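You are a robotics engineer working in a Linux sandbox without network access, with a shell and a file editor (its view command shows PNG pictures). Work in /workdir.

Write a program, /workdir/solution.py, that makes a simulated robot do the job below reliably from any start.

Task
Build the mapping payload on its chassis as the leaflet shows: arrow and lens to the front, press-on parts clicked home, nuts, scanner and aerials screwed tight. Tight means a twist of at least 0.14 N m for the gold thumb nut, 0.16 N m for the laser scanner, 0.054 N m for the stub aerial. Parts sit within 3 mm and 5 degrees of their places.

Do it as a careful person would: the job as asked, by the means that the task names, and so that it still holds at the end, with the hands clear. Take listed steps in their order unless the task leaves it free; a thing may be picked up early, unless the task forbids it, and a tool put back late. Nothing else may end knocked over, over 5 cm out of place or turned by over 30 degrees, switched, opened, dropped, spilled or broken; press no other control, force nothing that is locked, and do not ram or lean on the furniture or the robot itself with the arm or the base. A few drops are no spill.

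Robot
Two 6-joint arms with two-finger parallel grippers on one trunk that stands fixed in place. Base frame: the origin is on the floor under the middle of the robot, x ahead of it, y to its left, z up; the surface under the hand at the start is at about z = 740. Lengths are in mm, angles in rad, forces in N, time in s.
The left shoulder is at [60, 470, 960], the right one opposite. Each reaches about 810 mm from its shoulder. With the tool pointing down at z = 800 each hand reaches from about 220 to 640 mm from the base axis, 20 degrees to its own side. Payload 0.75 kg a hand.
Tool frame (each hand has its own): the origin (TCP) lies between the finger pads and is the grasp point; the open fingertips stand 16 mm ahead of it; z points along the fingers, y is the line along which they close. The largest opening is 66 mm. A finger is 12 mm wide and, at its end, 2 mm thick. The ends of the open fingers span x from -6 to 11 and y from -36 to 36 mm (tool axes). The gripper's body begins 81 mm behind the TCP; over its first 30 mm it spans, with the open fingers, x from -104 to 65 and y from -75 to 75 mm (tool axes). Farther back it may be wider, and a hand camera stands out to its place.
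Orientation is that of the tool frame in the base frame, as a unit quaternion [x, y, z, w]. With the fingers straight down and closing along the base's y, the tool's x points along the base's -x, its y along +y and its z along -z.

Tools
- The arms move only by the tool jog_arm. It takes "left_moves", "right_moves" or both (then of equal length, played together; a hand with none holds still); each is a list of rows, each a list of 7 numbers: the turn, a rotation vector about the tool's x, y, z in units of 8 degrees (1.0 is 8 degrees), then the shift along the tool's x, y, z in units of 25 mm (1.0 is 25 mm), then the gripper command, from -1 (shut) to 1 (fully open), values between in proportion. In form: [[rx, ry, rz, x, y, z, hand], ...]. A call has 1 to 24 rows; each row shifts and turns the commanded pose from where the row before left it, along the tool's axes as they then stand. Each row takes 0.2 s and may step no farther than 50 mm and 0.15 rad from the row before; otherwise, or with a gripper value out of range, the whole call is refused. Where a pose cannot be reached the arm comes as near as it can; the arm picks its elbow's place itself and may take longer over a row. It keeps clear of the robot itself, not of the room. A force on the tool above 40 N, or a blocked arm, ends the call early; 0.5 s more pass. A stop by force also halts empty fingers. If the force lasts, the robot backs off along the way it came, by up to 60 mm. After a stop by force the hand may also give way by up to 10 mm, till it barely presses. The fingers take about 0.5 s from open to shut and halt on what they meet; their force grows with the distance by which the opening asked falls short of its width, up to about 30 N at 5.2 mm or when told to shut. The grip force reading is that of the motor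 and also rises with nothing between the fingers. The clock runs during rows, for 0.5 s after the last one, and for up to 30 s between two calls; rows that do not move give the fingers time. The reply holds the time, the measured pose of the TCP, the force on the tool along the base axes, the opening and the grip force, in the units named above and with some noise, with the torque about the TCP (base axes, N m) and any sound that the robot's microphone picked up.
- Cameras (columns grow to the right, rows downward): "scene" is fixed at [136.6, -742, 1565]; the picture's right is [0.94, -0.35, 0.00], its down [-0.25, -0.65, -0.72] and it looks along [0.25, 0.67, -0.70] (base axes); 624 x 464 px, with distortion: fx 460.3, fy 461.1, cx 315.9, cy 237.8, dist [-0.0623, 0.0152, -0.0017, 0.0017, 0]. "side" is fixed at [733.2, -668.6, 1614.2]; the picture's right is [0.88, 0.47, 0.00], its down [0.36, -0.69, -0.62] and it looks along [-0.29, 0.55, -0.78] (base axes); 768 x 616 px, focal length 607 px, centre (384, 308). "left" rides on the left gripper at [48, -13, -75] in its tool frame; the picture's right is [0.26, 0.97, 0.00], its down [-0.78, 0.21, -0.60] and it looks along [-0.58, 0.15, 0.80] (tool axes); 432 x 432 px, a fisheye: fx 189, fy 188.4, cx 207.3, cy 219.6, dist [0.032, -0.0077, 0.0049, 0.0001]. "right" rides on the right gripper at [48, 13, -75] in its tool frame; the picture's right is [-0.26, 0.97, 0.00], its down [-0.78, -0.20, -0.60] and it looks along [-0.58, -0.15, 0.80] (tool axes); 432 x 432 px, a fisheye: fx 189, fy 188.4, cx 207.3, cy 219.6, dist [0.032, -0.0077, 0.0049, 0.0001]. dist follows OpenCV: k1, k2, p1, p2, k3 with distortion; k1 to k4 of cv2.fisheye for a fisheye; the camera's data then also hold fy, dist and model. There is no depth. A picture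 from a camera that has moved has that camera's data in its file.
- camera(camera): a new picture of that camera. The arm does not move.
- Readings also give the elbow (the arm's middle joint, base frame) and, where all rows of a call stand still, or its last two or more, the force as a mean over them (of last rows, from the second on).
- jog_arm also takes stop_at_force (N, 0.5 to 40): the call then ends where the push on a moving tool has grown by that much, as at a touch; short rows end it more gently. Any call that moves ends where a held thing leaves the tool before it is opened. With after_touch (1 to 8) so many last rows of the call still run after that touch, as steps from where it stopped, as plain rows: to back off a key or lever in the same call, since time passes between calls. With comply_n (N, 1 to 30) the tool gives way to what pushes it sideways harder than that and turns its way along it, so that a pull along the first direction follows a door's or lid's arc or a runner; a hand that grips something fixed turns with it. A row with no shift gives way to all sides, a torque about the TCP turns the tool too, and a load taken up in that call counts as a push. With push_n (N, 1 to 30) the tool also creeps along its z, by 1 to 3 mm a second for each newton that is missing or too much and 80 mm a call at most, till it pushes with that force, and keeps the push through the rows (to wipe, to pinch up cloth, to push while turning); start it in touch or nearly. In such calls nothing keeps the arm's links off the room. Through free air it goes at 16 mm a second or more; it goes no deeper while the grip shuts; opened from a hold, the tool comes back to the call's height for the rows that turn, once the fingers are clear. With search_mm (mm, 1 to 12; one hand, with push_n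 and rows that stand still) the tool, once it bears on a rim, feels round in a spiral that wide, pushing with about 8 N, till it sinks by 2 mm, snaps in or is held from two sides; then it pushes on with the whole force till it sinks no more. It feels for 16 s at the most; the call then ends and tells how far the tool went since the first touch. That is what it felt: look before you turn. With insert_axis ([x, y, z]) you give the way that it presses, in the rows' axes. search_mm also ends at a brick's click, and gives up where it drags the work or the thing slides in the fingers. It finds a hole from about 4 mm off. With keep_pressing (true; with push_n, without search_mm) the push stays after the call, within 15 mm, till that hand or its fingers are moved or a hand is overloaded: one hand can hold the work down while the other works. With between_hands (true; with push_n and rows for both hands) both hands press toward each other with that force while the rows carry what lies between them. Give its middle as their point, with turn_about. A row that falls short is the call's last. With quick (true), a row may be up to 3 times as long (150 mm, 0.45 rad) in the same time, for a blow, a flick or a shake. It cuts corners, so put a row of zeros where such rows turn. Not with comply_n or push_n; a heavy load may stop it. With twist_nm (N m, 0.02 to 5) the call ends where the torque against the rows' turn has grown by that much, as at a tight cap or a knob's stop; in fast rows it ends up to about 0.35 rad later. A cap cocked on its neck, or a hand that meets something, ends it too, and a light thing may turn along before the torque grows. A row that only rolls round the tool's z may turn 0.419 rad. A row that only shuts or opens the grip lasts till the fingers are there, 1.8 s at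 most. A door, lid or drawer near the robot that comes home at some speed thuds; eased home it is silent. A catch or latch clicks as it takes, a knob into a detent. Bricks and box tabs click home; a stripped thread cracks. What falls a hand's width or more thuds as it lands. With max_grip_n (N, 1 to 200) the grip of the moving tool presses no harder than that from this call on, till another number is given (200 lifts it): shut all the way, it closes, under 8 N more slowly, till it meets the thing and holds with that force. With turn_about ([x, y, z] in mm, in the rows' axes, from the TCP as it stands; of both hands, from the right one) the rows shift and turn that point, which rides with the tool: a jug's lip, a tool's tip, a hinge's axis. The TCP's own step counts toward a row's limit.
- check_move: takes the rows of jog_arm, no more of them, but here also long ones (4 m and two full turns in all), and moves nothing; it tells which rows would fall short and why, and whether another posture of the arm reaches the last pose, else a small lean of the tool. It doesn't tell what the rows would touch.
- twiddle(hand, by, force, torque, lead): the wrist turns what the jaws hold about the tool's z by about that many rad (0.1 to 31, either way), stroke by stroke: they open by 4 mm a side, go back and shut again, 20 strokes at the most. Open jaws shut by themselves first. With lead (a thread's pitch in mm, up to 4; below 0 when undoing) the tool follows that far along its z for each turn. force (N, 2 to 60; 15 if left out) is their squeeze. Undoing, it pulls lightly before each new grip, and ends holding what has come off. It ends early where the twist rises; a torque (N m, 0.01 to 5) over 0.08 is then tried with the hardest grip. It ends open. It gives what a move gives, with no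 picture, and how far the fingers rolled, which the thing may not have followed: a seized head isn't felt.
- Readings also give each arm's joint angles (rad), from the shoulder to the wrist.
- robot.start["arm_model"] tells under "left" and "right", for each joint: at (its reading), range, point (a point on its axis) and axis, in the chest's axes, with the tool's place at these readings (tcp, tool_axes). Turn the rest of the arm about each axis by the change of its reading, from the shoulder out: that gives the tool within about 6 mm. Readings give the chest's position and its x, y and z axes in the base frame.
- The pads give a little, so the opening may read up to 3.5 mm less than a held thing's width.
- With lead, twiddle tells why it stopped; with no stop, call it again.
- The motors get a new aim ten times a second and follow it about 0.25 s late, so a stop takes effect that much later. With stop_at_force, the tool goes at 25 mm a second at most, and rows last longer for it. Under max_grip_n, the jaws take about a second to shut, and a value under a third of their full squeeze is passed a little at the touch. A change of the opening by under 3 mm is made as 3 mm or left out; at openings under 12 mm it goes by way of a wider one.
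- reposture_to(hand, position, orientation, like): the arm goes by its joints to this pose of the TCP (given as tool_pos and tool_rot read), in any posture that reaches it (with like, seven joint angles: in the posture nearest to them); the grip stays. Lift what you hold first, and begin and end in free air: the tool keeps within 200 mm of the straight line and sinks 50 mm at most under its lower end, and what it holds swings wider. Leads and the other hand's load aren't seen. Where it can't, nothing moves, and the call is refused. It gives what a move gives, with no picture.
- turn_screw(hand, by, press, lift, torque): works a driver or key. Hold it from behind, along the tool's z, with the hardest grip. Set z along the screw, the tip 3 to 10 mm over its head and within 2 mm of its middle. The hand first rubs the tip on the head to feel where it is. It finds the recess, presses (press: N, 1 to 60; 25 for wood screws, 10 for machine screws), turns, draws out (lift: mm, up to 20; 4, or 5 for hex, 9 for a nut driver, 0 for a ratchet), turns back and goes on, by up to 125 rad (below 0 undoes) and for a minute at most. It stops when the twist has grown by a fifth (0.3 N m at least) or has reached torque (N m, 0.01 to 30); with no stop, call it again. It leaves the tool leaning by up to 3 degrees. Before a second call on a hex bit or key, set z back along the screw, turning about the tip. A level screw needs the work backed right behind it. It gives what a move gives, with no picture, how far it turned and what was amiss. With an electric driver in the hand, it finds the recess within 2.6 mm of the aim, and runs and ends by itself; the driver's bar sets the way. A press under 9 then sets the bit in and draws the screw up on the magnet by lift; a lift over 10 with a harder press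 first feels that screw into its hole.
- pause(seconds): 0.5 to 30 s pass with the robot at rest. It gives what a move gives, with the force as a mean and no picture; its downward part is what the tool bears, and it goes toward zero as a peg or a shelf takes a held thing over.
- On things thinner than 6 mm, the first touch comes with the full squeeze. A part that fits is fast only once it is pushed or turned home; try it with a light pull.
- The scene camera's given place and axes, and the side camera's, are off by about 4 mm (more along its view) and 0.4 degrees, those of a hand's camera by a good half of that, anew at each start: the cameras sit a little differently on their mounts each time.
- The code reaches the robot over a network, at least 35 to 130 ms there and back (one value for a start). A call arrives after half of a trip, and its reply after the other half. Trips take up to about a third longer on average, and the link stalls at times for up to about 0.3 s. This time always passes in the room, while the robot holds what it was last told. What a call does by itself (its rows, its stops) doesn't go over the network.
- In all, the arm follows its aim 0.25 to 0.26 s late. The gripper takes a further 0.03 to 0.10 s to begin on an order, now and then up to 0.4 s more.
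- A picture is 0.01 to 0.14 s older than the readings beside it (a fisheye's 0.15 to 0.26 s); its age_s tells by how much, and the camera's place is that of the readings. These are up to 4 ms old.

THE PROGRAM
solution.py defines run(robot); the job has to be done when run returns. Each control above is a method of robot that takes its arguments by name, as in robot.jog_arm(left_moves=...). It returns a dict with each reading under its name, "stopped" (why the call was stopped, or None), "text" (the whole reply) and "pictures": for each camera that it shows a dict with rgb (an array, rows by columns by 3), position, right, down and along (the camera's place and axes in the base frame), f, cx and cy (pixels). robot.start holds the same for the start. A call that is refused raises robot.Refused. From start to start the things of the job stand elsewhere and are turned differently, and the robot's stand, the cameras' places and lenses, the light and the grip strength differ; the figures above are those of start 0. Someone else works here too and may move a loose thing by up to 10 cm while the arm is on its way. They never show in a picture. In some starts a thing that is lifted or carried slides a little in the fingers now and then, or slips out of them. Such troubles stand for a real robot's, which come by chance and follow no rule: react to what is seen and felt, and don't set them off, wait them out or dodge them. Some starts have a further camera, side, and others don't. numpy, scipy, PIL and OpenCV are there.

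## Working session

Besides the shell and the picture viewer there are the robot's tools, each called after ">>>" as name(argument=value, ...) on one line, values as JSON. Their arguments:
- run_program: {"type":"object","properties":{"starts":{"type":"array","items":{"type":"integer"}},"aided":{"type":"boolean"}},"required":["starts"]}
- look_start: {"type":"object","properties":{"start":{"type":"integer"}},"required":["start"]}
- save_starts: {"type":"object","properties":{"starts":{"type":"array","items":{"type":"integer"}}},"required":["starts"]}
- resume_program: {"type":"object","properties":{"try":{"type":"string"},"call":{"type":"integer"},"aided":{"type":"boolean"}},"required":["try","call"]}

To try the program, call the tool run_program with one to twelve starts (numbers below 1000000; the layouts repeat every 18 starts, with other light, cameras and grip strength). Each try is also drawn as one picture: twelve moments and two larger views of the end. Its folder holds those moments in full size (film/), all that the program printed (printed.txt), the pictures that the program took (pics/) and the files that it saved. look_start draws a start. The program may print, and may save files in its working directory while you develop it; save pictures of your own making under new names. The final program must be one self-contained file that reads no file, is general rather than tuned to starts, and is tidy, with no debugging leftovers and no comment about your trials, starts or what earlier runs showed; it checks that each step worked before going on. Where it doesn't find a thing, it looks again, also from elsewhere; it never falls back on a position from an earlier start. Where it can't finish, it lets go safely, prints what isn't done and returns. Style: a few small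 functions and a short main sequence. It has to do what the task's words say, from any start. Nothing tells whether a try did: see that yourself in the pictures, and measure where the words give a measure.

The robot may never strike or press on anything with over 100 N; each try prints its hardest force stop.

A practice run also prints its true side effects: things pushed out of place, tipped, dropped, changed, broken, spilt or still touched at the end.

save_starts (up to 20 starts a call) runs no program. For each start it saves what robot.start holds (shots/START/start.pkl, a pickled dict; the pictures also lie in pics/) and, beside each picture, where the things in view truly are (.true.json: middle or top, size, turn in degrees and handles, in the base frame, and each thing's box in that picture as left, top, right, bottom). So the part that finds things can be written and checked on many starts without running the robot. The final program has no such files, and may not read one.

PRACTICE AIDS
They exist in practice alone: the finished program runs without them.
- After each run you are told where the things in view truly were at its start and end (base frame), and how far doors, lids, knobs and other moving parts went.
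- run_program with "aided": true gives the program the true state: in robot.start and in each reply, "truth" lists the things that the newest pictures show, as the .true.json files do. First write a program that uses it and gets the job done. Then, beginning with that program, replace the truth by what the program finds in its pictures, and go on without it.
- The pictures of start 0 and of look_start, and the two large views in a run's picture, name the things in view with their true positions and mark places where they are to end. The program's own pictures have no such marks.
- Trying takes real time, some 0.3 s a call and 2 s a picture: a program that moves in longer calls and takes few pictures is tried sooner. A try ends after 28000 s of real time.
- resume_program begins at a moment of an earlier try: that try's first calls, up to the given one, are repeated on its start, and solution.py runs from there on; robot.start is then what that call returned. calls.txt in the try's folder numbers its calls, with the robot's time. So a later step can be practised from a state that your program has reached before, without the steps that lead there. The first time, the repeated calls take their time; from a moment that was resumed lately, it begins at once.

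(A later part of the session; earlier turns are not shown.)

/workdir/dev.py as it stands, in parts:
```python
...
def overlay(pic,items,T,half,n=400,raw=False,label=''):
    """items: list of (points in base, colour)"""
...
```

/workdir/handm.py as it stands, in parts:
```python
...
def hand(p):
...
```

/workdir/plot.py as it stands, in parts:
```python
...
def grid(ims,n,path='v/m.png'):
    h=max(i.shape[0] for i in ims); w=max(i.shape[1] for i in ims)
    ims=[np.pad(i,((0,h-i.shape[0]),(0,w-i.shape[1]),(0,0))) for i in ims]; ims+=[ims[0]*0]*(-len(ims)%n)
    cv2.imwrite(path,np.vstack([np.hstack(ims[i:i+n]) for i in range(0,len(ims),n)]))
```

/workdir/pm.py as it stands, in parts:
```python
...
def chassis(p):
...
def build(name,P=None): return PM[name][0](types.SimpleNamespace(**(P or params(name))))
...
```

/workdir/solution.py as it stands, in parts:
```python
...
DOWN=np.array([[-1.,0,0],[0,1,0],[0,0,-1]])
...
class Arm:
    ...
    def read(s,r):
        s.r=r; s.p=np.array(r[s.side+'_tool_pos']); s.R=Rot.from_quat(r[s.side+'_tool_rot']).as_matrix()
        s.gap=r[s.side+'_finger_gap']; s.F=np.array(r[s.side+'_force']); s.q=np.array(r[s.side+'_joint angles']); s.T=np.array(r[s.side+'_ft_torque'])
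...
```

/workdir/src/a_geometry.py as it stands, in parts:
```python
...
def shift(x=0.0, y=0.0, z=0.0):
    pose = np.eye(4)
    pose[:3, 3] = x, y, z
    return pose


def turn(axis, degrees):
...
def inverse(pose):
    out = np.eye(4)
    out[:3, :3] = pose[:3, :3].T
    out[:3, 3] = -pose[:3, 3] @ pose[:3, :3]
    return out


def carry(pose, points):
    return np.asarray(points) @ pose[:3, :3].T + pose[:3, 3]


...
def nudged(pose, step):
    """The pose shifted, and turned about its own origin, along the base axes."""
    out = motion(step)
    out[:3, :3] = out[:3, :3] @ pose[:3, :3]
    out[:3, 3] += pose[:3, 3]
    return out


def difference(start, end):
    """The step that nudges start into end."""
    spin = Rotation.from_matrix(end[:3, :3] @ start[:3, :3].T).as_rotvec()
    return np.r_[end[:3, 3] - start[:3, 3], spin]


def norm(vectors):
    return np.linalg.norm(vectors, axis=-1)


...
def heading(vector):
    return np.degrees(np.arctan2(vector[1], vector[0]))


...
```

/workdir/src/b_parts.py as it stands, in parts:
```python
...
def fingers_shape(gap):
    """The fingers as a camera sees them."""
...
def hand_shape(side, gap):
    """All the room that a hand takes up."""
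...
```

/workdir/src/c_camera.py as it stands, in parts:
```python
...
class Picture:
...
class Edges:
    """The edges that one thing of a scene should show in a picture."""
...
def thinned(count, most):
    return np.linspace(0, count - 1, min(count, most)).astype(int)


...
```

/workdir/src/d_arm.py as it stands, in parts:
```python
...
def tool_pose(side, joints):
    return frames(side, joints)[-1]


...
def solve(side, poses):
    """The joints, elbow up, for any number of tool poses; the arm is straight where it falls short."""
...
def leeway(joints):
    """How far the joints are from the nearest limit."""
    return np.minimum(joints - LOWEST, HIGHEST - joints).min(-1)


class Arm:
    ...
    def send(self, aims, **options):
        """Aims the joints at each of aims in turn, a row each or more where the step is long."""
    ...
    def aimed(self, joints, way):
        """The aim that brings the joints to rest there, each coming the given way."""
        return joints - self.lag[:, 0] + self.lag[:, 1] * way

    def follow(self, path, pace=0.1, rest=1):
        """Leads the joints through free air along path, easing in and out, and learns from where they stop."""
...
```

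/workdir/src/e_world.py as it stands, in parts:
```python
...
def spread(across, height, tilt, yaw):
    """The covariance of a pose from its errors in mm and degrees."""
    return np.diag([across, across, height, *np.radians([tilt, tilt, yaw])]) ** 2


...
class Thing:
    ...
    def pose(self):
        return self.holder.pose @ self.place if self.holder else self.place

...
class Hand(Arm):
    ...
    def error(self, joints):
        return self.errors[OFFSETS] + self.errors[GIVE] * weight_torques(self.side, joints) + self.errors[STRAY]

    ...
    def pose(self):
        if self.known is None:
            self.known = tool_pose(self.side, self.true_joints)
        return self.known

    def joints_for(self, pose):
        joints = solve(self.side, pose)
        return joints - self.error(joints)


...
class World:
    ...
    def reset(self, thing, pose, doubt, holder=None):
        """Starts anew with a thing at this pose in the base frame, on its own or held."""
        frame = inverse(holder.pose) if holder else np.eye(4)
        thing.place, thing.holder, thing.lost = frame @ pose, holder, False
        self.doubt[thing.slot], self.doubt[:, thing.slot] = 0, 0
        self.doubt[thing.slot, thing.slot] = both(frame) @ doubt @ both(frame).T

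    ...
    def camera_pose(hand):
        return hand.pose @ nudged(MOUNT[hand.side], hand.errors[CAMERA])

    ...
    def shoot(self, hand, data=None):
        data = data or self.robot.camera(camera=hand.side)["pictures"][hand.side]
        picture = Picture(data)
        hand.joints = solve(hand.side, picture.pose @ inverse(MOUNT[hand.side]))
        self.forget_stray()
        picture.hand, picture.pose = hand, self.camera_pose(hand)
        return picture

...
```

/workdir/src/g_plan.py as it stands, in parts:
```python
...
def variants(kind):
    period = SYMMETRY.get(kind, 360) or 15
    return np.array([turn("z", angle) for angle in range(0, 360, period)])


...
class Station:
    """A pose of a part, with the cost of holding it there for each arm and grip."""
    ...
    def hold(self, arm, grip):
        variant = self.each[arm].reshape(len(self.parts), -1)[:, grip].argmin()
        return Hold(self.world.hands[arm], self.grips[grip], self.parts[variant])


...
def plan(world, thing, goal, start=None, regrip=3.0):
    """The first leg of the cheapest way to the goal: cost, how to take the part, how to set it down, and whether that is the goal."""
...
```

```bash
cd /workdir; cat t3.py dev.py plot.py t1.py; cat solution.py | head -60
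```

```text
from t1 import *
def truth_of(s):
    th={}
    for f in glob.glob(f'/workdir/shots/{s}/pics/*.true.json'):
        d=json.load(open(f)); d=d['things'] if isinstance(d,dict) else d
        for t in d: th[t['name'],tuple(t['centre'])]=t
    return list(th.values())
ZD=PLATE_Z+16; ZT=ZD+3
SEATS=[('damper',shift(x,y,PLATE_Z)) for x,y in DAMPER_PINS]+[('deck',shift(z=ZD)),('board',shift(z=ZT)),('heat sink',shift(z=ZT+9.3)),('fan',shift(z=ZT+22.7)),('camera',shift(0,-78,ZT)),('motion sensor',shift(0,79,ZT)),
 ('bridge',shift(z=ZT))]+[('nut',shift(0,y,ZT+46)) for y in DECK_STUDS]+[('scanner',shift(z=ZT+46))]+[('marker',shift(x,y,PLATE_Z+h)) for x,y,h in POSTS]+[('drive',shift(-54,0,PLATE_Z))]+[('aerial',shift(x,y,PLATE_Z+3.7)) for x,y in AERIAL_STUDS]
def world_of(s):
    rb=R(); rb.start=pickle.load(open(f'shots/{s}/start.pkl','rb')); w=World(rb); th=truth_of(s); ae=[t for t in th if 'aerial' in t['name']][0]['centre']
    ch=w.add('chassis',shift(ae[0]-17,ae[1]+301,740),spread(3,.3,.1,.3))
    for t in th:
        k,T=truth_pose(t); w.add(k,T,spread(3,.3,.3,3))
        if k=='aerial': w.add(k,shift(0,-48)@T,spread(3,.3,.3,3))
    for y in (-180,-230): w.add('marker',shift(260,y,740),spread(3,.3,.3,3))
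    return w,ch
def lean(T): return np.degrees(np.arccos(-T[2,2]))*np.sign(T[2,0])
if __name__=='__main__':
  for s in map(int,sys.argv[1:]):
    w,ch=world_of(s); t0=time.time(); out=[]
    for k,seat in SEATS:
        c=[t for t in w.things if t.kind==k and not t.built]
        if not c: out.append(k+':missing'); continue
        x=min(c,key=lambda t:norm(t.centre-(ch.pose@seat)[:3,3])); g=Station(w,x,ch.pose@seat,8); txt=k[:6]+':'
        for _ in range(4):
            c,a,b,done=plan(w,x,g)
            txt+='%s%.0f>%.0f'%(a.hand.side[0],lean(a.part@a.grip.pose),lean(b.part@b.grip.pose))+('(%.1f)'%c if done else ',')
            x.place=b.part
            if done: break
        x.built=True; out.append(txt)
    print(s,ch.pose[:2,3],'%.0fs'%(time.time()-t0),' '.join(out))
"""Loads the source parts into one namespace for offline work."""
import os,glob,pickle,json,sys,time
os.environ['OMP_NUM_THREADS']=os.environ['OPENBLAS_NUM_THREADS']='1'
for _f in sorted(glob.glob('/workdir/src/[a-y]_*.py')): exec(compile(open(_f).read(),_f,'exec'))
np.set_printoptions(precision=2,suppress=True,linewidth=200)
from plot import grid,panel
def overlay(pic,items,T,half,n=400,raw=False,label=''):
    """items: list of (points in base, colour)"""
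    eye=pic.pose[:3,3]; z=np.array(T,float)-eye; d=norm(z); z/=d; x=np.cross(z,UP)
    if norm(x)<.2: x=-pic.pose[:3,0]-z*(z@-pic.pose[:3,0])
    x=unit(x); y=np.cross(z,x); f=n/2/half*d
    g=(np.stack(np.meshgrid(np.arange(n),np.arange(n)),-1)-n/2+.5)/f
    uv=pic.project(eye+100*(z+g[...,:1]*x+g[...,1:]*y)).astype(np.float32)
    im=cv2.remap(pic.rgb,uv,None,cv2.INTER_CUBIC); im=(255*np.clip(im/255,0,1)**.75).astype(np.uint8)[...,::-1].copy()
    for P,col in items:
        if not len(P): continue
        q=(np.asarray(P)-eye)@np.c_[x,y,z]; q=q[q[:,2]>1]; u=q[:,:2]/q[:,2:]*f+n/2-.5
        for a in u[np.abs(u).max(1)<5000]: cv2.circle(im,(int(round(a[0]*16)),int(round(a[1]*16))),12,col,-1,cv2.LINE_AA,4)
    cv2.putText(im,str(label),(3,14),0,.45,(0,255,255)); return im
def raw(pic,items=(),k=2,label=''):
    im=cv2.resize((255*np.clip(pic.rgb/255,0,1)**.75).astype(np.uint8)[...,::-1].copy(),None,fx=k,fy=k,interpolation=cv2.INTER_CUBIC)
    for P,col in items:
        if len(P):
            for a in (pic.project(np.asarray(P))+.5)*k-.5: cv2.circle(im,(int(round(a[0]*16)),int(round(a[1]*16))),12,col,-1,cv2.LINE_AA,4)
    cv2.putText(im,str(label),(3,14),0,.45,(0,255,255)); return im
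import numpy as np, cv2
COL=[(200,0,0),(0,140,0),(0,0,220),(0,150,200),(180,0,180),(150,150,0),(0,0,0),(120,120,120)]
def panel(series,w=400,h=260,title='',line=True):
    im=np.full((h,w,3),255,np.uint8)
    xs=np.concatenate([np.asarray(s[0],float) for s in series]); ys=np.concatenate([np.asarray(s[1],float) for s in series])
    x0,x1,y0,y1=np.nanmin(xs),np.nanmax(xs),np.nanmin(ys),np.nanmax(ys); x1+=1e-9; y1+=1e-9
    f=lambda x,y:(int(45+(x-x0)/(x1-x0)*(w-55)),int(h-22-(y-y0)/(y1-y0)*(h-42)))
    def ticks(a,b):
        st=10**np.floor(np.log10((b-a)/2.5)); st*=[k for k in (1,2,5,10) if (b-a)/st/k<=7][0]; return np.arange(np.ceil(a/st),np.floor(b/st)+1)*st
    for t in ticks(x0,x1): cv2.line(im,f(t,y0),f(t,y1),(225,)*3); cv2.putText(im,'%g'%round(t,6),(f(t,y0)[0]-10,h-6),0,.38,(0,0,0))
    for t in ticks(y0,y1): cv2.line(im,f(x0,t),f(x1,t),(225,)*3); cv2.putText(im,'%g'%round(t,6),(2,f(x0,t)[1]+4),0,.38,(0,0,0))
    for i,s in enumerate(series):
        P=[f(a,b) for a,b in zip(s[0],s[1]) if np.isfinite(b)]
        for p in P: cv2.circle(im,p,2,COL[i%8],-1)
        if line:
            for p,q in zip(P,P[1:]): cv2.line(im,p,q,COL[i%8],1,cv2.LINE_AA)
    cv2.putText(im,title,(50,13),0,.45,(0,0,0)); return im
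def grid(ims,n,path='v/m.png'):
    h=max(i.shape[0] for i in ims); w=max(i.shape[1] for i in ims)
    ims=[np.pad(i,((0,h-i.shape[0]),(0,w-i.shape[1]),(0,0))) for i in ims]; ims+=[ims[0]*0]*(-len(ims)%n)
    cv2.imwrite(path,np.vstack([np.hstack(ims[i:i+n]) for i in range(0,len(ims),n)]))
from dev import *
NAMES={'sensor deck':'deck','red heat sink':'heat sink','orange motion sensor':'motion sensor','blue bridge':'bridge','blue damper':'damper','computer board':'board','small fan':'fan','white camera':'camera','gold thumb nut':'nut','laser scanner':'scanner','red data drive':'drive','stub aerial':'aerial'}
def truth_pose(t):
    k=NAMES[t['name']]; sh=SHAPES[k]; R=turn('z',t['yaw']+90)
    if t['tilt']>80: R=turn('z',t['yaw']+{'damper':180,'drive':270,'camera':180}[k])@LYING[k]; R[:3,3]=0
    T=shift(*t['centre'])@R@shift(*-sh.centre)
    if k not in('deck','aerial'): T[2,3]=740+(LYING[k][2,3] if t['tilt']>80 else 0)
    return k,T
class R: pass
if __name__=='__main__':
  for s in (17,10):
    log,th=pickle.load(open(f'runs/007_start{s}/log.pkl','rb')); rb=R(); rb.start=pickle.load(open(f'shots/{s}/start.pkl','rb'))
    w=World(rb); ch=w.add('chassis',shift(560,-50 if s==17 else 0,740),spread(5,.3,.1,.3)); T0={}
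    for t in th:
        k,T=truth_pose(t); x=w.add(k,T,spread(4,.3,.3,4) if k not in('deck','aerial') else spread(4,3,3,3)); T0[x]=T
    t0=time.time(); st={}
    log=sorted(log,key=lambda l:not l['name'].startswith('chassis'))
    for i,l in enumerate(log):
        h=w.hands[l['side']=='right']; h.gap=66; pic=w.shoot(h,l['pic'])
        if not hasattr(h,'f'): h.f=w.fit(pic,None); print('fingers',h.f,h.errors[CAMERA])
        near=[ch] if l['name'].startswith('chassis') else sorted(w.things[1:],key=lambda t:norm(t.centre-l['c']))[:1]
        for x in near:
            w.surprise=-1; q=w.fit(pic,x); st.setdefault(x.kind,[]).append((q or 0,w.surprise))
    print(s,'%.1fs'%(time.time()-t0),len(log))
    for k,v in st.items(): v=np.array(v); print('  ',k,'q',np.percentile(v[:,0],[0,50]),'surprise',np.percentile(v[:,1],[50,90,100]))
    for h in w.hands: print(h.errors[:18]*1e3,h.errors[18:]*[1,1,1,1e3,1e3,1e3])
    print(ch.pose[:3,3],heading(ch.pose[:3,0]))
    print(np.array([difference(T0[x],x.pose)[[0,1,2,5]]*[1,1,1,57] for x in T0]).T)
import numpy as np, cv2, json, pickle
from scipy.spatial.transform import Rotation as Rot
np.set_printoptions(precision=2,suppress=True,linewidth=200)
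DOWN=np.array([[-1.,0,0],[0,1,0],[0,0,-1]])
def rz(a): return Rot.from_euler('z',a,degrees=True).as_matrix()
def ry(a): return Rot.from_euler('y',a,degrees=True).as_matrix()
def rx(a): return Rot.from_euler('x',a,degrees=True).as_matrix()
class Arm:
    def __init__(s,robot,side):
        s.robot=robot; s.side=side; s.read(robot.start); s.cp=s.p.copy(); s.cR=s.R.copy(); s.g=s.gap/33-1
    def read(s,r):
        s.r=r; s.p=np.array(r[s.side+'_tool_pos']); s.R=Rot.from_quat(r[s.side+'_tool_rot']).as_matrix()
        s.gap=r[s.side+'_finger_gap']; s.F=np.array(r[s.side+'_force']); s.q=np.array(r[s.side+'_joint angles']); s.T=np.array(r[s.side+'_ft_torque'])
    def rows(s,p,R,g,step=40,turn=0.13):
        rv=Rot.from_matrix(s.cR.T@R).as_rotvec(); d=np.array(p)-s.cp
        n=max(1,int(np.ceil(max(np.linalg.norm(d)/step,np.linalg.norm(rv)/turn))))
        out=[]; Rc=s.cR
        for i in range(n):
            out.append([*(rv/n/np.radians(8)),*(Rc.T@d/n/25),g]); Rc=Rc@Rot.from_rotvec(rv/n).as_matrix()
        return [[float(x) for x in r] for r in out]
    def move(s,p=None,R=None,g=None,step=40,turn=0.13,still=0,**kw):
        p=s.cp if p is None else np.array(p,float); R=s.cR if R is None else R; g=s.g if g is None else g
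        rows=s.rows(p,R,g,step,turn)+[[0,0,0,0,0,0,g]]*still
        for i in range(0,len(rows),24):
            r=s.robot.jog_arm(**{s.side+'_moves':rows[i:i+24]},**kw); s.read(r)
            if r['stopped']: print('STOP',r['stopped']); break
        s.cp=p.copy(); s.cR=R.copy(); s.g=g
        return r
    def err(s):
        return s.p-s.cp, np.degrees(Rot.from_matrix(s.R@s.cR.T).as_rotvec())
    def cam_pose(s,c,Rt):
        sg=1 if s.side=='right' else -1
        return np.array(c)-Rt@np.array([48,13*sg,-75.])
SH={'left':np.array([60,470,960.]),'right':np.array([60,-470,960.])}
def _z(a): c,s=np.cos(a),np.sin(a); return np.array([[c,-s,0],[s,c,0],[0,0,1.]])
def _y(a): c,s=np.cos(a),np.sin(a); return np.array([[c,0,s],[0,1,0],[-s,0,c]])
L1=np.hypot(59.5,300); OFF=np.arctan2(59.5,300)
def fk(side,q):
    s=1 if side=='right' else -1
    R=_z(s*q[0])@_y(q[1]); p=SH[side]+R@[59.5,0,300]; R=R@_y(q[3]); p=p+R@[0,0,300]
    R=R@_z(s*q[4])@_y(q[5])@_z(s*q[6]); return p+R@[0,0,199.8],R
def ik(side,p,R):
    s=1 if side=='right' else -1
    w=np.array(p)-R[:,2]*199.8-SH[side]; d=np.linalg.norm(w)
    if d>L1+300: return None
    q1=np.arctan2(w[1],w[0]); e=np.arccos((d*d-L1*L1-9e4)/(600*L1))
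    a=np.arctan2(np.hypot(w[0],w[1]),w[2])-np.arctan2(300*np.sin(e),L1+300*np.cos(e))
    q2=a-OFF; q4=e+OFF
    M=(_z(q1)@_y(q2+q4)).T@R
    q6=np.arccos(np.clip(M[2,2],-1,1)); q5=np.arctan2(M[1,2],M[0,2]); q7=np.arctan2(M[2,1],-M[2,0])
    return np.array([s*q1,q2,0,q4,s*q5,q6,s*q7])
def wrist_d(side,p,R): return np.linalg.norm(np.array(p)-R[:,2]*199.8-SH[side])
def lean_pose(side,p,lean,roll=0,az=None):
    v=np.array(p)-SH[side]
    if az is None: az=np.degrees(np.arctan2(v[1],v[0]))
    return rz(az)@ry(-lean)@DOWN@rz(roll)
LO=np.array([-3.05,-1.81,-1,.035,-3.05,-1.83,-3.05]); HI=np.array([3.05,1.22,1,3.1,3.05,2.19,3.05])
def okq(q): return q is not None and (q>LO+.05).all() and (q<HI-.05).all() and q[3]>.45
def jmove(a,q,g=None,still=2):
    g=a.g if g is None else g
```

View /workdir/start0/pics/000_side.png

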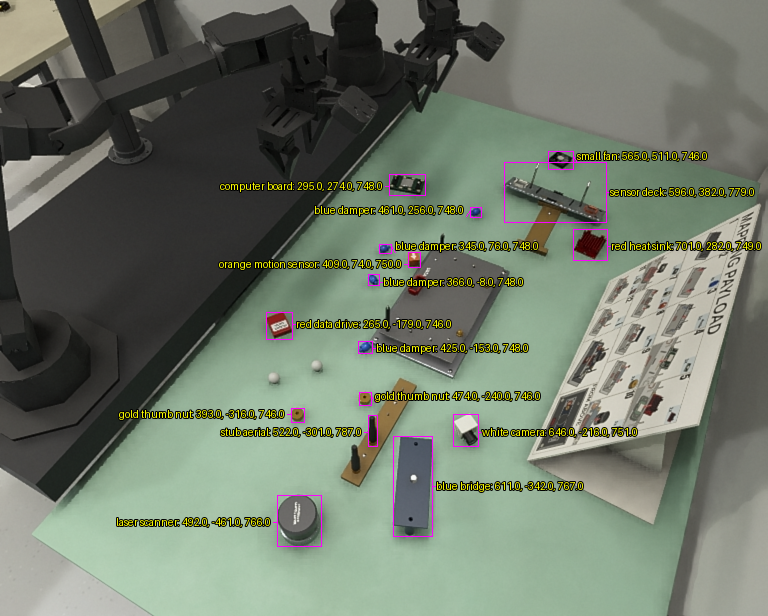

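View /workdir/v/leaflet.png

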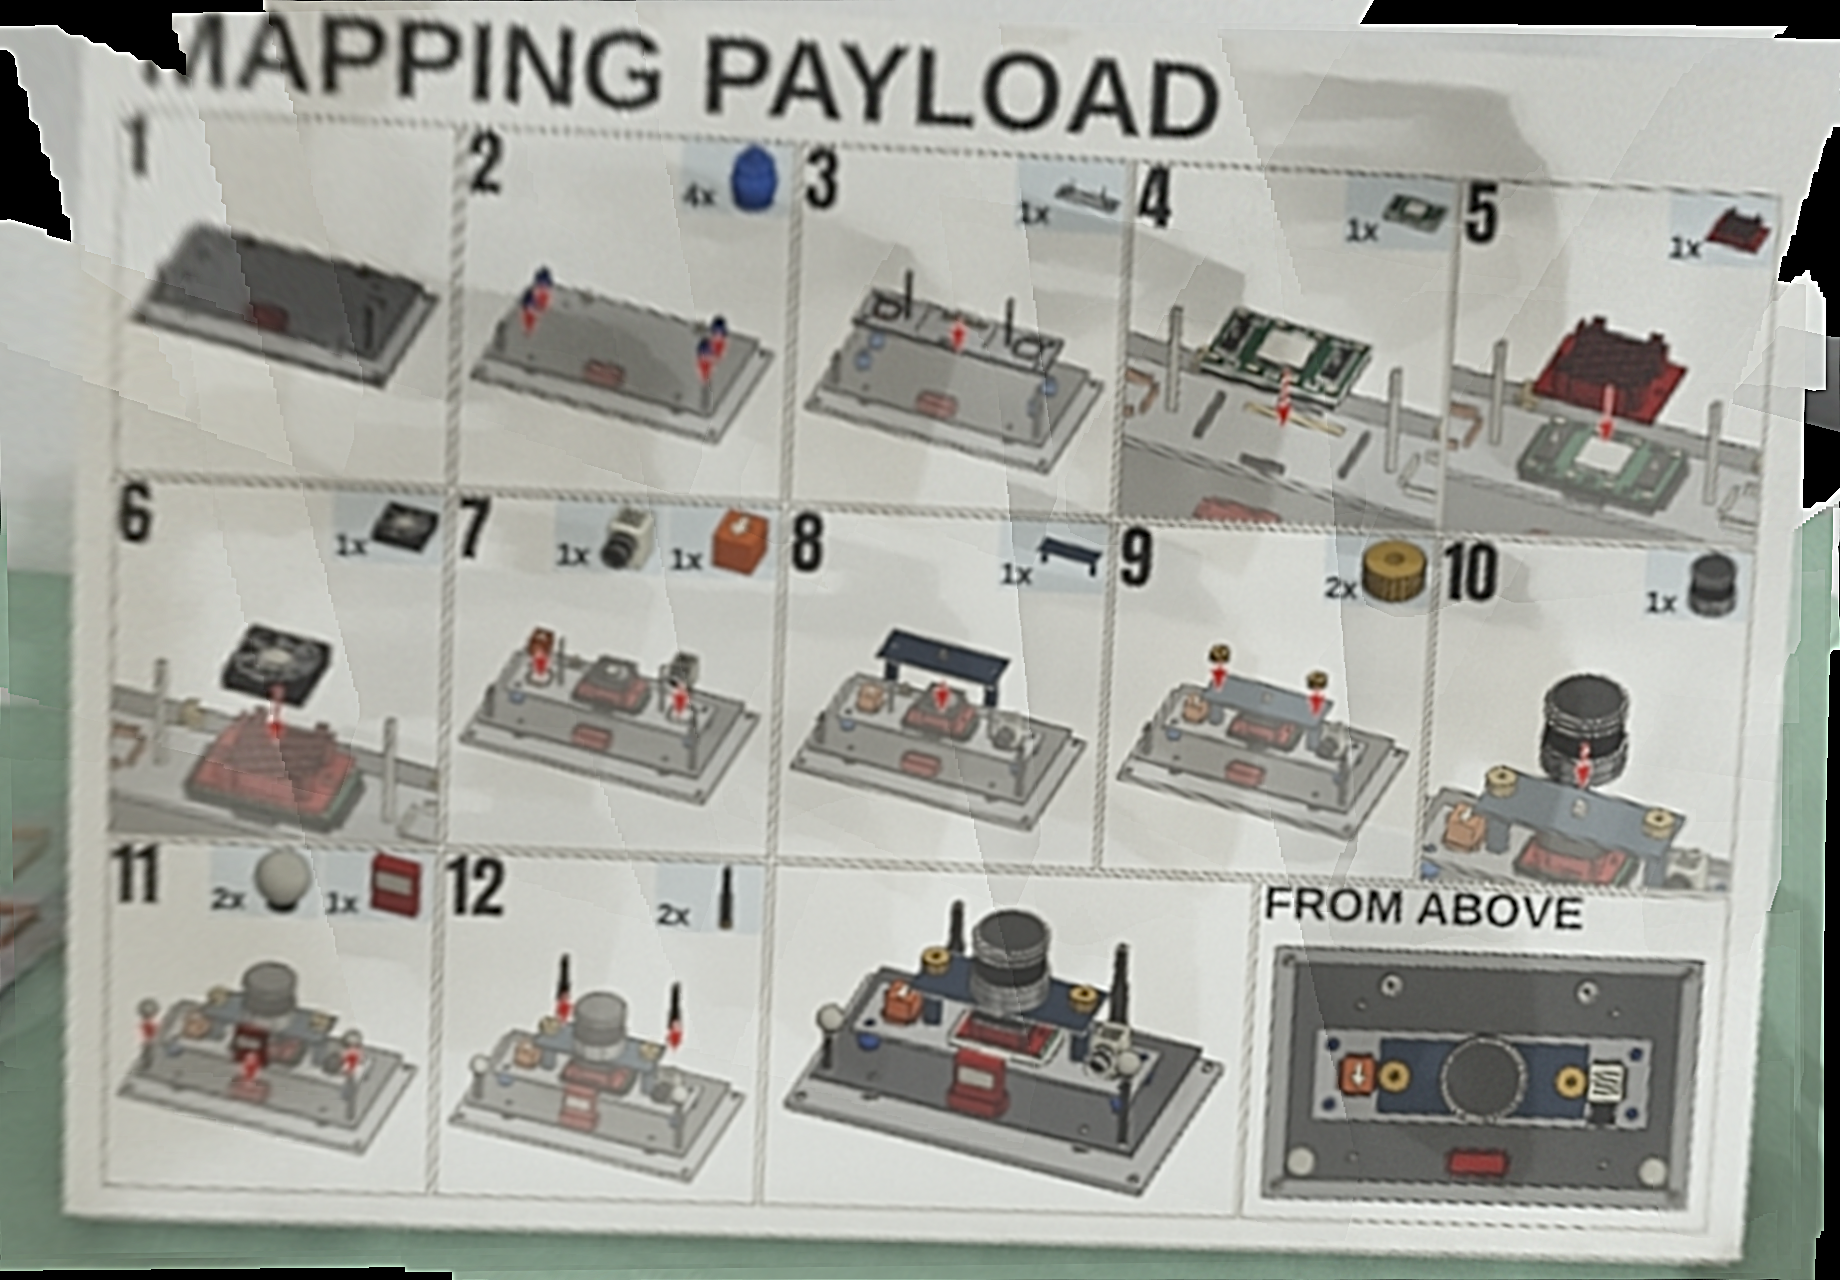

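```bash
cd /workdir; cat > src/h_skills.py <<'EOF'
# ----------------------------------------------------------------------------
# Moving and looking
# ----------------------------------------------------------------------------

def height_map(world, margin):
    """Looks up the top of all that stands within margin of some points."""
    heights = np.full((240, 320), TABLE_Z, np.float32)

    def cells(points):
        return tuple(np.moveaxis(((points[..., :2] + [0, 800]) / 5).astype(int).clip(0, [239, 319]), -1, 0))

    for thing in world.things:
        if not thing.holder and not thing.lost:
            points = carry(thing.pose, thing.shape.skin)
            np.maximum.at(heights, cells(points), points[:, 2])
    heights = cv2.dilate(heights, cv2.getStructuringElement(cv2.MORPH_ELLIPSE, (2 * (margin // 5) + 1,) * 2))
    return lambda points: heights[cells(points)]


def route(world, hand, goal, margin=25):
    """Joints that take the tool up, over all that is in the way, and down to the goal."""
    ends = np.array([hand.true_joints, solve(hand.side, goal)])
    count = int(max(norm(goal[:3, 3] - hand.pose[:3, 3]) / 15, np.abs(ends[1] - ends[0]).max() / 0.08)) + 2
    tools = np.array([tool_pose(hand.side, joints) for joints in np.linspace(*ends, count)])
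    tools[:, :3, 3] = np.linspace(hand.pose[:3, 3], goal[:3, 3], count)
    skin = hand_shape(hand.side, round(max(hand.gap, hand.opening))).skin[::4]
    if hand.load:
        skin = np.vstack([skin, carry(hand.load.place, hand.load.shape.skin)])
    points = skin @ tools[:, :3, :3].swapaxes(1, 2) + tools[:, None, :3, 3]
    needed = tools[:, 2, 3] + (height_map(world, margin)(points) + margin - points[..., 2]).max(1).clip(0)
    tools[:, 2, 3] = np.minimum(np.maximum.accumulate(needed), np.maximum.accumulate(needed[::-1])[::-1])
    tools = np.concatenate([line(hand.pose, tools[0]), tools[1:-1], line(tools[-1], goal)])
    path = np.unwrap(solve(hand.side, tools), axis=0).clip(LOWEST - 0.12, HIGHEST + 0.04)
    return [joints - hand.error(joints) for joints in path]


def line(start, end, spacing=8):
    """Tool poses along the straight way between two."""
    step = difference(start, end)
    return np.array([nudged(start, k * step) for k in np.linspace(0, 1, int(norm(step[:3]) / spacing) + 2)])


def travel(world, hand, goal):
    hand.follow(route(world, hand, goal), pace=0.07)


def glide(hand, goal, pace=0.025, rest=1):
    """Takes the tool straight to a pose."""
    hand.follow([hand.joints_for(pose) for pose in line(hand.pose, goal)[1:]], pace, rest)


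def settle(hand, goal, point, slack, tries=5):
    """Glides to a pose till a point of the tool is within slack (across, up) of its place there."""
    for _ in range(tries):
        glide(hand, goal)
        miss = carry(hand.pose, point) - carry(goal, point)
        if norm(miss[:2]) < slack[0] and abs(miss[2]) < slack[1]:
            break
    return miss


def viewpoint(hand, target, distance, azimuth, slant, roll=0):
    """The tool pose from which the hand's camera sees a point, looking toward azimuth and slant degrees off the vertical."""
    camera = shift(*target) @ turn("z", azimuth) @ turn("y", -slant) @ DOWN @ shift(z=-distance) @ turn("z", 90 + roll)
    return camera @ turn("x", 18) @ inverse(MOUNT[hand.side])


def look(world, hand, *things):
    """Takes a picture and fits the things to it; tells how well each of them fits."""
    picture = world.shoot(hand)
    return [world.fit(picture, thing) for thing in things]
EOF
cat > build.py <<'EOF'
"""python3 build.py [exp-file]: writes solution.py from src (and the dev harness when an experiment is named)."""
import glob,sys
parts=sorted(glob.glob('/workdir/src/[a-y]_*.py'))
text='\n\n'.join(open(f).read().strip('\n')+'\n' for f in parts)
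if len(sys.argv)>1:
    text="import os\nos.environ['OMP_NUM_THREADS']=os.environ['OPENBLAS_NUM_THREADS']='1'\n"+text+'\n\n'+open('/workdir/harness.py').read()+'\n\n'+open(sys.argv[1]).read()
    for a in sys.argv[2:]: text+='\n'+a+'\n'
compile(text,'solution.py','exec'); open('/workdir/solution.py','w').write(text); print(len(text.splitlines()),'lines')
EOF
cat > harness.py <<'EOF'
# ---- development harness (logging, checkpoints, truth) ----
import pickle,time,io,traceback
np.set_printoptions(precision=2,suppress=True,linewidth=200)
NAMES={'sensor deck':'deck','red heat sink':'heat sink','orange motion sensor':'motion sensor','blue bridge':'bridge','blue damper':'damper','computer board':'board','small fan':'fan','white camera':'camera','gold thumb nut':'nut','laser scanner':'scanner','red data drive':'drive','stub aerial':'aerial'}
def truth_pose(t):
    k=NAMES[t['name']]; sh=SHAPES[k]; R=turn('z',t['yaw']+90)
    if t['tilt']>80: R=turn('z',t['yaw']+{'damper':180,'drive':270,'camera':180}[k])@LYING[k]; R[:3,3]=0
    T=shift(*t['centre'])@R@shift(*-sh.centre)
    if k not in('deck','aerial'): T[2,3]=740+(LYING[k][2,3] if t['tilt']>80 else 0)
    return k,T
def listed(t): return t['things'] if isinstance(t,dict) else (t or [])
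class Logged:
    def __init__(s,robot,n=0):
        s.robot=robot; s.start=robot.start; s.Refused=robot.Refused; s.n=n; s.f=open('log.pkl','wb'); s.world=None; s.truth=listed(robot.start.get('truth')); s.clock=0
    def put(s,**k): pickle.dump(dict(n=s.n,**k),s.f); s.f.flush()
    def __getattr__(s,name):
        if name.startswith('_'): raise AttributeError(name)
        def call(**k):
            r=getattr(s.robot,name)(**k); s.n+=1; s.clock=r.get('clock',s.clock)
            if r.get('truth'): s.truth=listed(r['truth'])
            s.put(what=name,args=k,reply={a:b for a,b in r.items() if a!='pictures' or name=='camera'},aims={h.side:h.aim.copy() for h in s.world.hands} if s.world else None)
            return r
        return call
_fit=World.fit
def _logfit(w,pic,thing,*a,**k):
    before=(thing or pic.hand).pose.copy(); cam0=w.camera_pose(pic.hand); w.surprise=-1; q=_fit(w,pic,thing,*a,**k)
    if isinstance(w.robot,Logged):
        w.robot.put(what='fit',side=pic.hand.side,kind=thing.kind if thing else 'fingers',q=q,surprise=w.surprise,before=before,cam0=cam0,after=(thing or pic.hand).pose.copy(),cam=w.camera_pose(pic.hand),
            tool=pic.hand.pose.copy(),gap=pic.hand.gap,things=[(t.kind,t.pose.copy()) for t in w.things if not t.lost],index=[t for t in w.things if not t.lost].index(thing) if thing else -1)
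    return q
World.fit=_logfit
def note(w,*a):
    t=' '.join(('%.2f'%x if isinstance(x,float) else str(x)) for x in a); w.robot.put(what='note',text=t)
    with open('notes.txt','a') as f: f.write('%d %.0fs %s\n'%(w.robot.n,w.robot.clock,t))
class _P(pickle.Pickler):
    def persistent_id(s,o):
        if isinstance(o,Logged): return ('robot',)
        if isinstance(o,Shape):
            for k,v in SHAPES.items():
                if v is o: return ('shape',k)
        if isinstance(o,type) and o.__name__ in('World','Hand','Thing','Shape','Solid','Grip','Hold'): return ('class',o.__name__)
def save(w,name,**extra):
    with open('ck_%s.pkl'%name,'wb') as f: _P(f).dump((w.robot.n,w,extra))
    note(w,'CHECKPOINT',name,'call',w.robot.n)
def load(rb,path):
    class U(pickle.Unpickler):
        def persistent_load(s,p): return rb if p[0]=='robot' else SHAPES[p[1]] if p[0]=='shape' else globals()[p[1]]
    n,w,extra=U(open(path,'rb')).load()
    if isinstance(rb,Logged): rb.n=n; rb.world=w
    return w,extra
def said(h):
    t=h.reply['text']; return ' | '.join(l for l in t.split('\n') if l and not l.startswith(('left_','right_','clock','chest')))[:400]
def truth_world(rb):
    w=World(rb); rb.world=w; th=rb.truth; ae=[t for t in th if 'aerial' in t['name']][0]['centre']
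    w.chassis=w.add('chassis',shift(ae[0]-17,ae[1]+301,740),spread(2,.2,.05,.1))
    for t in th:
        k,T=truth_pose(t); w.add(k,T,spread(1.5,.2,.3,2) if k not in('deck','aerial') else spread(2,2,3,2))
        if k=='aerial': w.add(k,shift(0,-48)@T,spread(3,1,1,3))
    return w
def run(robot):
    rb=Logged(robot)
    try: experiment(rb)
    except Exception: print(traceback.format_exc()[-900:])
EOF
cat >> dev.py <<'EOF'
exec(compile(open('/workdir/harness.py').read(),'harness.py','exec'))
def readlog(run):
    run=run if os.path.exists(run) else sorted(glob.glob('/workdir/runs/%s*'%run))[0]
    out=[]; f=open(run+'/log.pkl','rb')
    while True:
        try: out.append(pickle.load(f))
        except EOFError: return out
def shapeof(k): return SHAPES.get(k)
def fitview(log,i,half=None,n=330,bare=False):
    """overlay of fit record i: red = before, green = after"""
    r=log[i]; c=[x for x in log[:i] if x['what']=='camera'][-1]; pic=Picture(c['reply']['pictures'][r['side']])
    items=[]
    for col,cam,T in (((0,0,255),r['cam0'],r['before']),((0,255,0),r['cam'],r['after'])):
        sc=[(shapeof(k),p) for k,p in r['things'] if shapeof(k)]+[(fingers_shape(round(r['gap']*2)/2),r['tool'])]
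        ix=r['index'] if r['index']>=0 else len(sc)-1
        if r['index']>=0: ix=sum(1 for k,p in r['things'][:ix] if shapeof(k))
        sc[ix]=(sc[ix][0],T); pic.pose=cam; e=Edges(pic,sc,ix,200)
        items.append((carry(r['cam']@inverse(cam)@T,e.points),col))
    sh=sc[ix][0]
    return overlay(pic,[] if bare else items,carry(r['after'],sh.centre),half or sh.radius*1.25+6,n,label='%d %s q%.2f s%.0f'%(r['n'],r['kind'],r['q'] or 0,r['surprise']))
EOF
cat > show.py <<'EOF'
"""show.py run [kind] [from] [to] [bare]: overlays of the fits"""
from dev import *
a=sys.argv; log=readlog(a[1]); kind=a[2] if len(a)>2 else ''; lo=int(a[3]) if len(a)>3 else 0; hi=int(a[4]) if len(a)>4 else 10**9
ix=[i for i,r in enumerate(log) if r['what']=='fit' and any(k in r['kind'] for k in kind.split(',')) and lo<=r['n']<=hi]
ix=[ix[k] for k in thinned(len(ix),12)]
grid([fitview(log,i,bare=len(a)>5) for i in ix],4); print(len(ix))
EOF
cat > t4.py <<'EOF'
from dev import *
class R: pass
rb=R(); rb.start=pickle.load(open('shots/6/start.pkl','rb')); w=World(rb)
for h in w.hands:
    c=np.array([455,0,766.]); az=heading(c-SHOULDER[h.side])
    for d,da,sl,ro in [(230,0,0,0),(200,30,15,0),(200,-30,15,0),(170,0,25,60),(170,0,25,-60),(200,0,-10,0)]:
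        T=viewpoint(h,c,d,az+da,sl,ro); q=solve(h.side,T); print(h.side,T[:3,3],T[:3,2],T[:3,0],q,leeway(q))
EOF
python3 t4.py
```

```text
left [434.15  24.76 912.61] [-0.52  0.62 -0.58] [-0.16  0.59  0.79] [-0.87  1.28  0.2  -0.    2.62  0.26] -0.6160108677031539
left [397.23  20.94 870.26] [-0.6   0.22 -0.77] [-0.61  0.49  0.62] [-0.82  1.28  0.2  -0.39  2.26 -0.37] -0.2742075166864798
left [444.25  60.5  870.26] [-0.11  0.63 -0.77] [0.12 0.78 0.62] [-0.92  1.28  0.2   0.39  2.26  0.89] -0.2742075166864798
left [443.45  57.3  837.64] [ 0.46  0.55 -0.7 ] [0.22 0.69 0.69] [-1.06  1.19  0.5   0.75  1.74  0.94] -0.024341564252767345
left [400.55  21.18 837.67] [-0.62 -0.36 -0.7 ] [-0.78  0.37  0.5 ] [-0.68  1.19  0.5  -0.75  1.74 -0.43] -0.02466353098675622
left [447.49   8.89 886.46] [-0.58  0.69 -0.43] [-0.07  0.48  0.87] [-0.87  1.36  0.2  -0.    2.71  0.26] -0.7145184071884554
right [434.15 -24.76 912.61] [-0.52 -0.62 -0.58] [-0.16 -0.59  0.79] [ 0.87  1.28  0.2   0.    2.62 -0.26] -0.6160108677031539
right [444.25 -60.5  870.26] [-0.11 -0.63 -0.77] [ 0.12 -0.78  0.62] [ 0.92  1.28  0.2  -0.39  2.26 -0.89] -0.2742075166864798
right [397.23 -20.94 870.26] [-0.6  -0.22 -0.77] [-0.61 -0.49  0.62] [0.82 1.28 0.2  0.39 2.26 0.37] -0.2742075166864798
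right [400.55 -21.18 837.67] [-0.62  0.36 -0.7 ] [-0.78 -0.37  0.5 ] [0.68 1.19 0.5  0.75 1.74 0.43] -0.02466353098675622
right [443.45 -57.3  837.64] [ 0.46 -0.55 -0.7 ] [ 0.22 -0.69  0.69] [ 1.06  1.19  0.5  -0.75  1.74 -0.94] -0.024341564252767345
right [447.49  -8.89 886.46] [-0.58 -0.69 -0.43] [-0.07 -0.48  0.87] [ 0.87  1.36  0.2   0.    2.71 -0.26] -0.7145184071884554
```

```bash
cd /workdir; python3 - <<'EOF'
import re
s=open('src/h_skills.py').read()
a=s.index('def viewpoint'); b=s.index('def look(')
s=s[:a]+'''def viewpoint(hand, target, distance, swing=0, lean=0, roll=0):
    """A tool pose from which the camera sees a point past the fingertips; the angles count from the way the arm reaches out."""
    azimuth = heading(target - SHOULDER[hand.side]) + swing
    attitude = shift(*target) @ turn("z", azimuth) @ turn("y", -lean) @ DOWN @ turn("z", roll)
    return attitude @ shift(*(distance * np.array([0.2, 0, -0.98]) - MOUNT[hand.side][:3, 3]))


'''+s[b:]
open('src/h_skills.py','w').write(s)
EOF
cat > t4.py <<'EOF'
from dev import *
class R: pass
rb=R(); rb.start=pickle.load(open('shots/6/start.pkl','rb')); w=World(rb)
for c in ([455,0,766.],[555,-50,766.]):
  for h in w.hands[:1]:
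    c=np.array(c)
    for a in [(240,0,15,0),(200,35,25,0),(200,-35,25,0),(180,0,35,70),(180,0,35,-70),(190,0,45,0),(190,0,45,160)]:
        T=viewpoint(h,c,*a); q=solve(h.side,T); print(h.side,T[:3,3],q,'%.2f'%leeway(q))
EOF
python3 t4.py
```

```text
left [437.69  40.18 920.99] [-0.85  0.63  1.12 -0.01  1.13  0.03] 0.54
left [415.4   23.62 879.21] [-1.    0.63  1.3   0.37  0.91 -0.92] 0.54
left [463.65  45.29 879.21] [-0.71  0.69  1.19 -0.37  0.97  0.94] 0.48
left [420.71  30.48 858.43] [-0.89  0.53  1.62  0.02  0.37  1.19] 0.17
left [424.99  59.42 844.84] [-0.84  0.51  1.72 -0.07  0.3  -1.13] 0.10
left [418.29  63.27 851.7 ] [-0.84  0.46  1.89 -1.08  0.03  1.1 ] -0.17
left [390.5   53.22 841.51] [-0.91  0.46  1.93  2.49  0.05  0.28] -0.15
left [535.24 -10.97 920.99] [-0.79  1.13  0.2  -0.01  1.55  0.02] -0.27
left [514.02 -28.87 879.21] [-0.91  1.21  0.2   0.29  1.4  -0.72] -0.27
left [560.83  -4.26 879.21] [-0.67  1.22  0.2  -0.29  1.41  0.75] -0.27
left [518.89 -21.69 858.43] [-0.82  0.88  0.97  0.01  0.68  1.2 ] 0.29
left [521.37   7.45 844.84] [-0.78  0.82  1.13 -0.03  0.58 -1.17] 0.35
left [514.45  10.88 851.7 ] [-0.79  0.73  1.36 -0.07  0.26  0.08] 0.06
left [487.33  -0.87 841.51] [-0.84  0.72  1.42  0.1   0.21  2.67] 0.01
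```

```bash
cd /workdir; python3 - <<'EOF'
s=open('src/h_skills.py').read()
a=s.index('def viewpoint'); b=s.index('def look(')
s=s[:a]+'''def viewpoint(world, hand, target, distance, swing=0, lean=0, roll=0):
    """A tool pose within reach from which the camera sees a point past the fingertips, or None.

    The angles count from the way the arm reaches out; the lean is changed as far as need be."""
    leans = np.arange(-30, 66, 5)
    behind = shift(*(distance * np.array([0.2, 0, -0.98]) - MOUNT[hand.side][:3, 3]))
    spot = shift(*target) @ turn("z", heading(target - SHOULDER[hand.side]) + swing)
    tools = np.array([spot @ turn("y", -angle) @ DOWN @ turn("z", roll) @ behind for angle in leans])
    points = hand_shape(hand.side, 66).skin[::4] @ tools[:, :3, :3].swapaxes(1, 2) + tools[:, None, :3, 3]
    free = (points[..., 2] - height_map(world, 20)(points)).min(1) > 20
    costs = np.where(free & (leeway(solve(hand.side, tools)) > 0.1), np.abs(leans - lean), np.inf)
    return tools[costs.argmin()] if np.isfinite(costs.min()) else None


'''+s[b:]+'''

def park(world, hand):
    sign = np.sign(SHOULDER[hand.side][1])
    travel(world, hand, shift(300, 450 * sign, 960) @ DOWN)


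def calibrate(world, hand):
    """Learns an arm's errors by looking at the chassis from all round."""
    middle = carry(world.chassis.pose, [0, 60 * np.sign(SHOULDER[hand.side][1]), PLATE_Z])
    for view in [(260, 0, 10, 0), (220, 40, 25, 0), (200, 20, 25, 80), (190, -40, 35, 20), (200, -20, 15, -80), (200, 0, 30, -150), (170, 0, 45, 0)]:
        pose = viewpoint(world, hand, middle, *view)
        if pose is not None:
            travel(world, hand, pose)
            look(world, hand, None, world.chassis)


# ----------------------------------------------------------------------------
# Taking parts up and setting them down
# ----------------------------------------------------------------------------

def take(world, thing, hold):
    """Grips a part and lifts it; tells whether it is in the hand."""
    hand, grip = hold.hand, hold.grip
    thing.place = thing.place @ min(variants(thing.kind), key=lambda v: norm(difference(thing.pose @ v, hold.part)[3:]))
    hand.opening = min(grip.width + 14, 66)
    travel(world, hand, shift(z=35) @ thing.pose @ grip.pose)
    look(world, hand, thing)
    glide(hand, shift(z=12) @ thing.pose @ grip.pose)
    look(world, hand, thing)
    miss = settle(hand, thing.pose @ grip.pose, TIP, (1.2, 0.7))
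    note(world, "take miss", miss)
    look(world, hand, thing)
    hand.grip(0)
    note(world, "gap", hand.gap, said(hand))
    centred = inverse(hand.pose) @ thing.pose
    centred[1, 3] -= carry(centred @ grip.pose, TIP)[1]
    world.reset(thing, hand.pose @ centred, spread(0.8, 0.8, 3, 3), hand)
    hand.load = thing
    glide(hand, shift(z=25) @ hand.pose)
    return look(world, hand, thing)[0]
'''
open('src/h_skills.py','w').write(s)
EOF
cat > e1.py <<'EOF'
def experiment(rb):
    w=truth_world(rb)
    for h in w.hands: park(w,h)
    for h in w.hands:
        calibrate(w,h); park(w,h); note(w,h.side,h.errors[:18]*1e3,h.errors[18:]*[1,1,1,1e3,1e3,1e3])
    note(w,w.chassis.pose[:3,3])
    save(w,'cal')
    seat=shift(-19,96,PLATE_Z)
    x=min([t for t in w.things if t.kind=='damper'],key=lambda t:norm(t.centre-(w.chassis.pose@seat)[:3,3]))
    c,a,b,done=plan(w,x,Station(w,x,w.chassis.pose@seat,8)); h=a.hand
    note(w,'plan',c,h.side,done,(a.part@a.grip.pose)[:3,2],(b.part@b.grip.pose)[:3,2])
    note(w,'took',take(w,x,a), inverse(a.grip.pose)[:3,3],x.place[:3,3])
    var=inverse(w.chassis.pose)@b.part
    goal=lambda z: shift(z=z)@w.chassis.pose@var@inverse(x.place)
    travel(w,h,goal(35)); look(w,h,x,w.chassis)
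    glide(h,goal(12)); look(w,h,x,w.chassis)
    note(w,'miss',settle(h,goal(7),x.place[:3,3],(.7,1))); look(w,h,x,w.chassis)
    note(w,'at',difference(w.chassis.pose@var,x.pose)*[1,1,1,57,57,57])
    save(w,'over',var=var)
    axis=(tool_pose(h.side,h.aim+h.joints*0)[:3,:3].T@-UP)
    axis=h.pose[:3,:3].T@-UP
    h.send([h.aim]*2,push_n=20,search_mm=4,insert_axis=axis.tolist()); note(w,said(h),h.force)
    note(w,'at',difference(w.chassis.pose@var,x.pose)*[1,1,1,57,57,57]); look(w,h,w.chassis,x)
    note(w,'at',difference(w.chassis.pose@var,x.pose)*[1,1,1,57,57,57])
    h.aim=h.aimed(h.joints,h.way)
    h.grip(26); w.reset(x,x.pose,spread(1,1,3,3)); h.load=None
    glide(h,shift(z=30)@h.pose); look(w,h,w.chassis,x)
    note(w,'at',difference(w.chassis.pose@var,x.pose)*[1,1,1,57,57,57])
EOF
python3 build.py e1.py
```

```text
1293 lines
```

>>> run_program(starts=[6], aided=true)

```text
start 6: the program ran to its end; ended at 156 s after 67 calls; force stops 0; side effects: none; picture: runs/010_start6/film.png
truly, at the start (base frame, mm): sensor deck middle [616.0, 322.0, 771.0], turned 89.0 degrees; red heat sink middle [341.0, 262.0, 749.0], turned 42.0 degrees; orange motion sensor middle [434.0, 271.0, 750.0], turned 25.0 degrees; blue bridge middle [615.0, -339.0, 767.0], turned 81.0 degrees; blue damper middle [307.0, 114.0, 748.0], turned 92.0 degrees; blue damper middle [428.0, 405.0, 748.0], turned 98.0 degrees; blue damper middle [565.0, 84.0, 748.0], turned 10.0 degrees; blue damper middle [609.0, 41.0, 748.0], turned -172.0 degrees; computer board middle [308.0, -38.0, 748.0], turned 19.0 degrees; small fan middle [228.0, 120.0, 746.0], turned -96.0 degrees; white camera middle [513.0, -322.0, 751.0], turned -97.0 degrees; gold thumb nut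 middle [421.0, -224.0, 746.0], turned 168.0 degrees; gold thumb nut middle [324.0, -261.0, 746.0], turned -121.0 degrees; laser scanner middle [317.0, -329.0, 766.0], turned -58.0 degrees; red data drive middle [238.0, -430.0, 746.0], turned -52.0 degrees; stub aerial middle [472.0, -301.0, 787.0], turned -90.0 degrees
truly, at the end (base frame, mm): sensor deck middle [616.0, 322.0, 771.0], turned 89.0 degrees; red heat sink middle [341.0, 262.0, 749.0], turned 42.0 degrees; orange motion sensor middle [434.0, 271.0, 750.0], turned 25.0 degrees; blue bridge middle [615.0, -339.0, 767.0], turned 81.0 degrees; blue damper middle [439.0, 108.0, 777.0], turned 52.0 degrees; blue damper middle [428.0, 405.0, 748.0], turned 98.0 degrees; blue damper middle [565.0, 84.0, 748.0], turned 10.0 degrees; blue damper middle [609.0, 41.0, 748.0], turned -172.0 degrees; computer board middle [308.0, -38.0, 748.0], turned 19.0 degrees; small fan middle [228.0, 120.0, 746.0], turned -96.0 degrees; white camera middle [513.0, -322.0, 751.0], turned -97.0 degrees; gold thumb nut middle [421.0, -224.0, 746.0], turned 168.0 degrees; gold thumb nut middle [324.0, -261.0, 746.0], turned -121.0 degrees; laser scanner middle [317.0, -329.0, 766.0], turned -58.0 degrees; red data drive middle [238.0, -430.0, 746.0], turned -52.0 degrees; stub aerial middle [472.0, -301.0, 787.0], turned -90.0 degrees
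```

```bash
cd /workdir; cat runs/010_start6/notes.txt runs/010_start6/printed.txt; python3 show.py 010 "" 40
```

```text
22 60s left [  45.08   -0.52   -4.6  -123.05   37.31   -7.05    0.     -0.12   -1.06   -5.41    1.65   -0.     -0.18   -0.52   -0.37   -0.76    0.17   -0.51] [-0.94 -0.75 -2.83 -0.83  1.73 -1.64]
41 105s right [ 16.03   2.44   1.92 -55.85  11.8  -32.42   0.    -0.26  -0.01  -1.09  -2.22  -0.     0.4    0.04  -0.3    0.68  -0.79   0.27] [ 1.52 -0.32 -1.05  2.34 -0.7   2.08]
41 105s [452.65  -3.32 740.02]
41 105s CHECKPOINT cal call 41
41 105s plan 1.37 left True [-0.02  0.5  -0.87] [ 0.   -0.87 -0.5 ]
51 121s take miss [-0.37 -1.72  1.65]
53 122s gap 11.90 left joints allow a turn about the tool's z of: [2.618, -3.316]
55 124s took 0.42 [10.93  0.   15.5 ] [12.85  0.36 17.64]
61 135s miss [-0.28 -0.42 -0.64]
62 135s at [ 0.18  0.27  6.11 -0.21 -0.64 -0.26]
62 135s CHECKPOINT over call 62
63 152s left joints allow a turn about the tool's z of: [0.524, -5.411] | the left tool went since the first touch: [2.2, 7.1, -6.2] [-1.35  0.62 12.31]
63 152s at [ 3.48  6.8  -0.78 -1.54 -1.57  1.67]
64 152s at [ 3.95  6.64 -0.45 -2.17 -1.58  1.96]
67 156s at [ 4.77  7.66 -0.53 -2.91 -1.1   2.65]
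12
```

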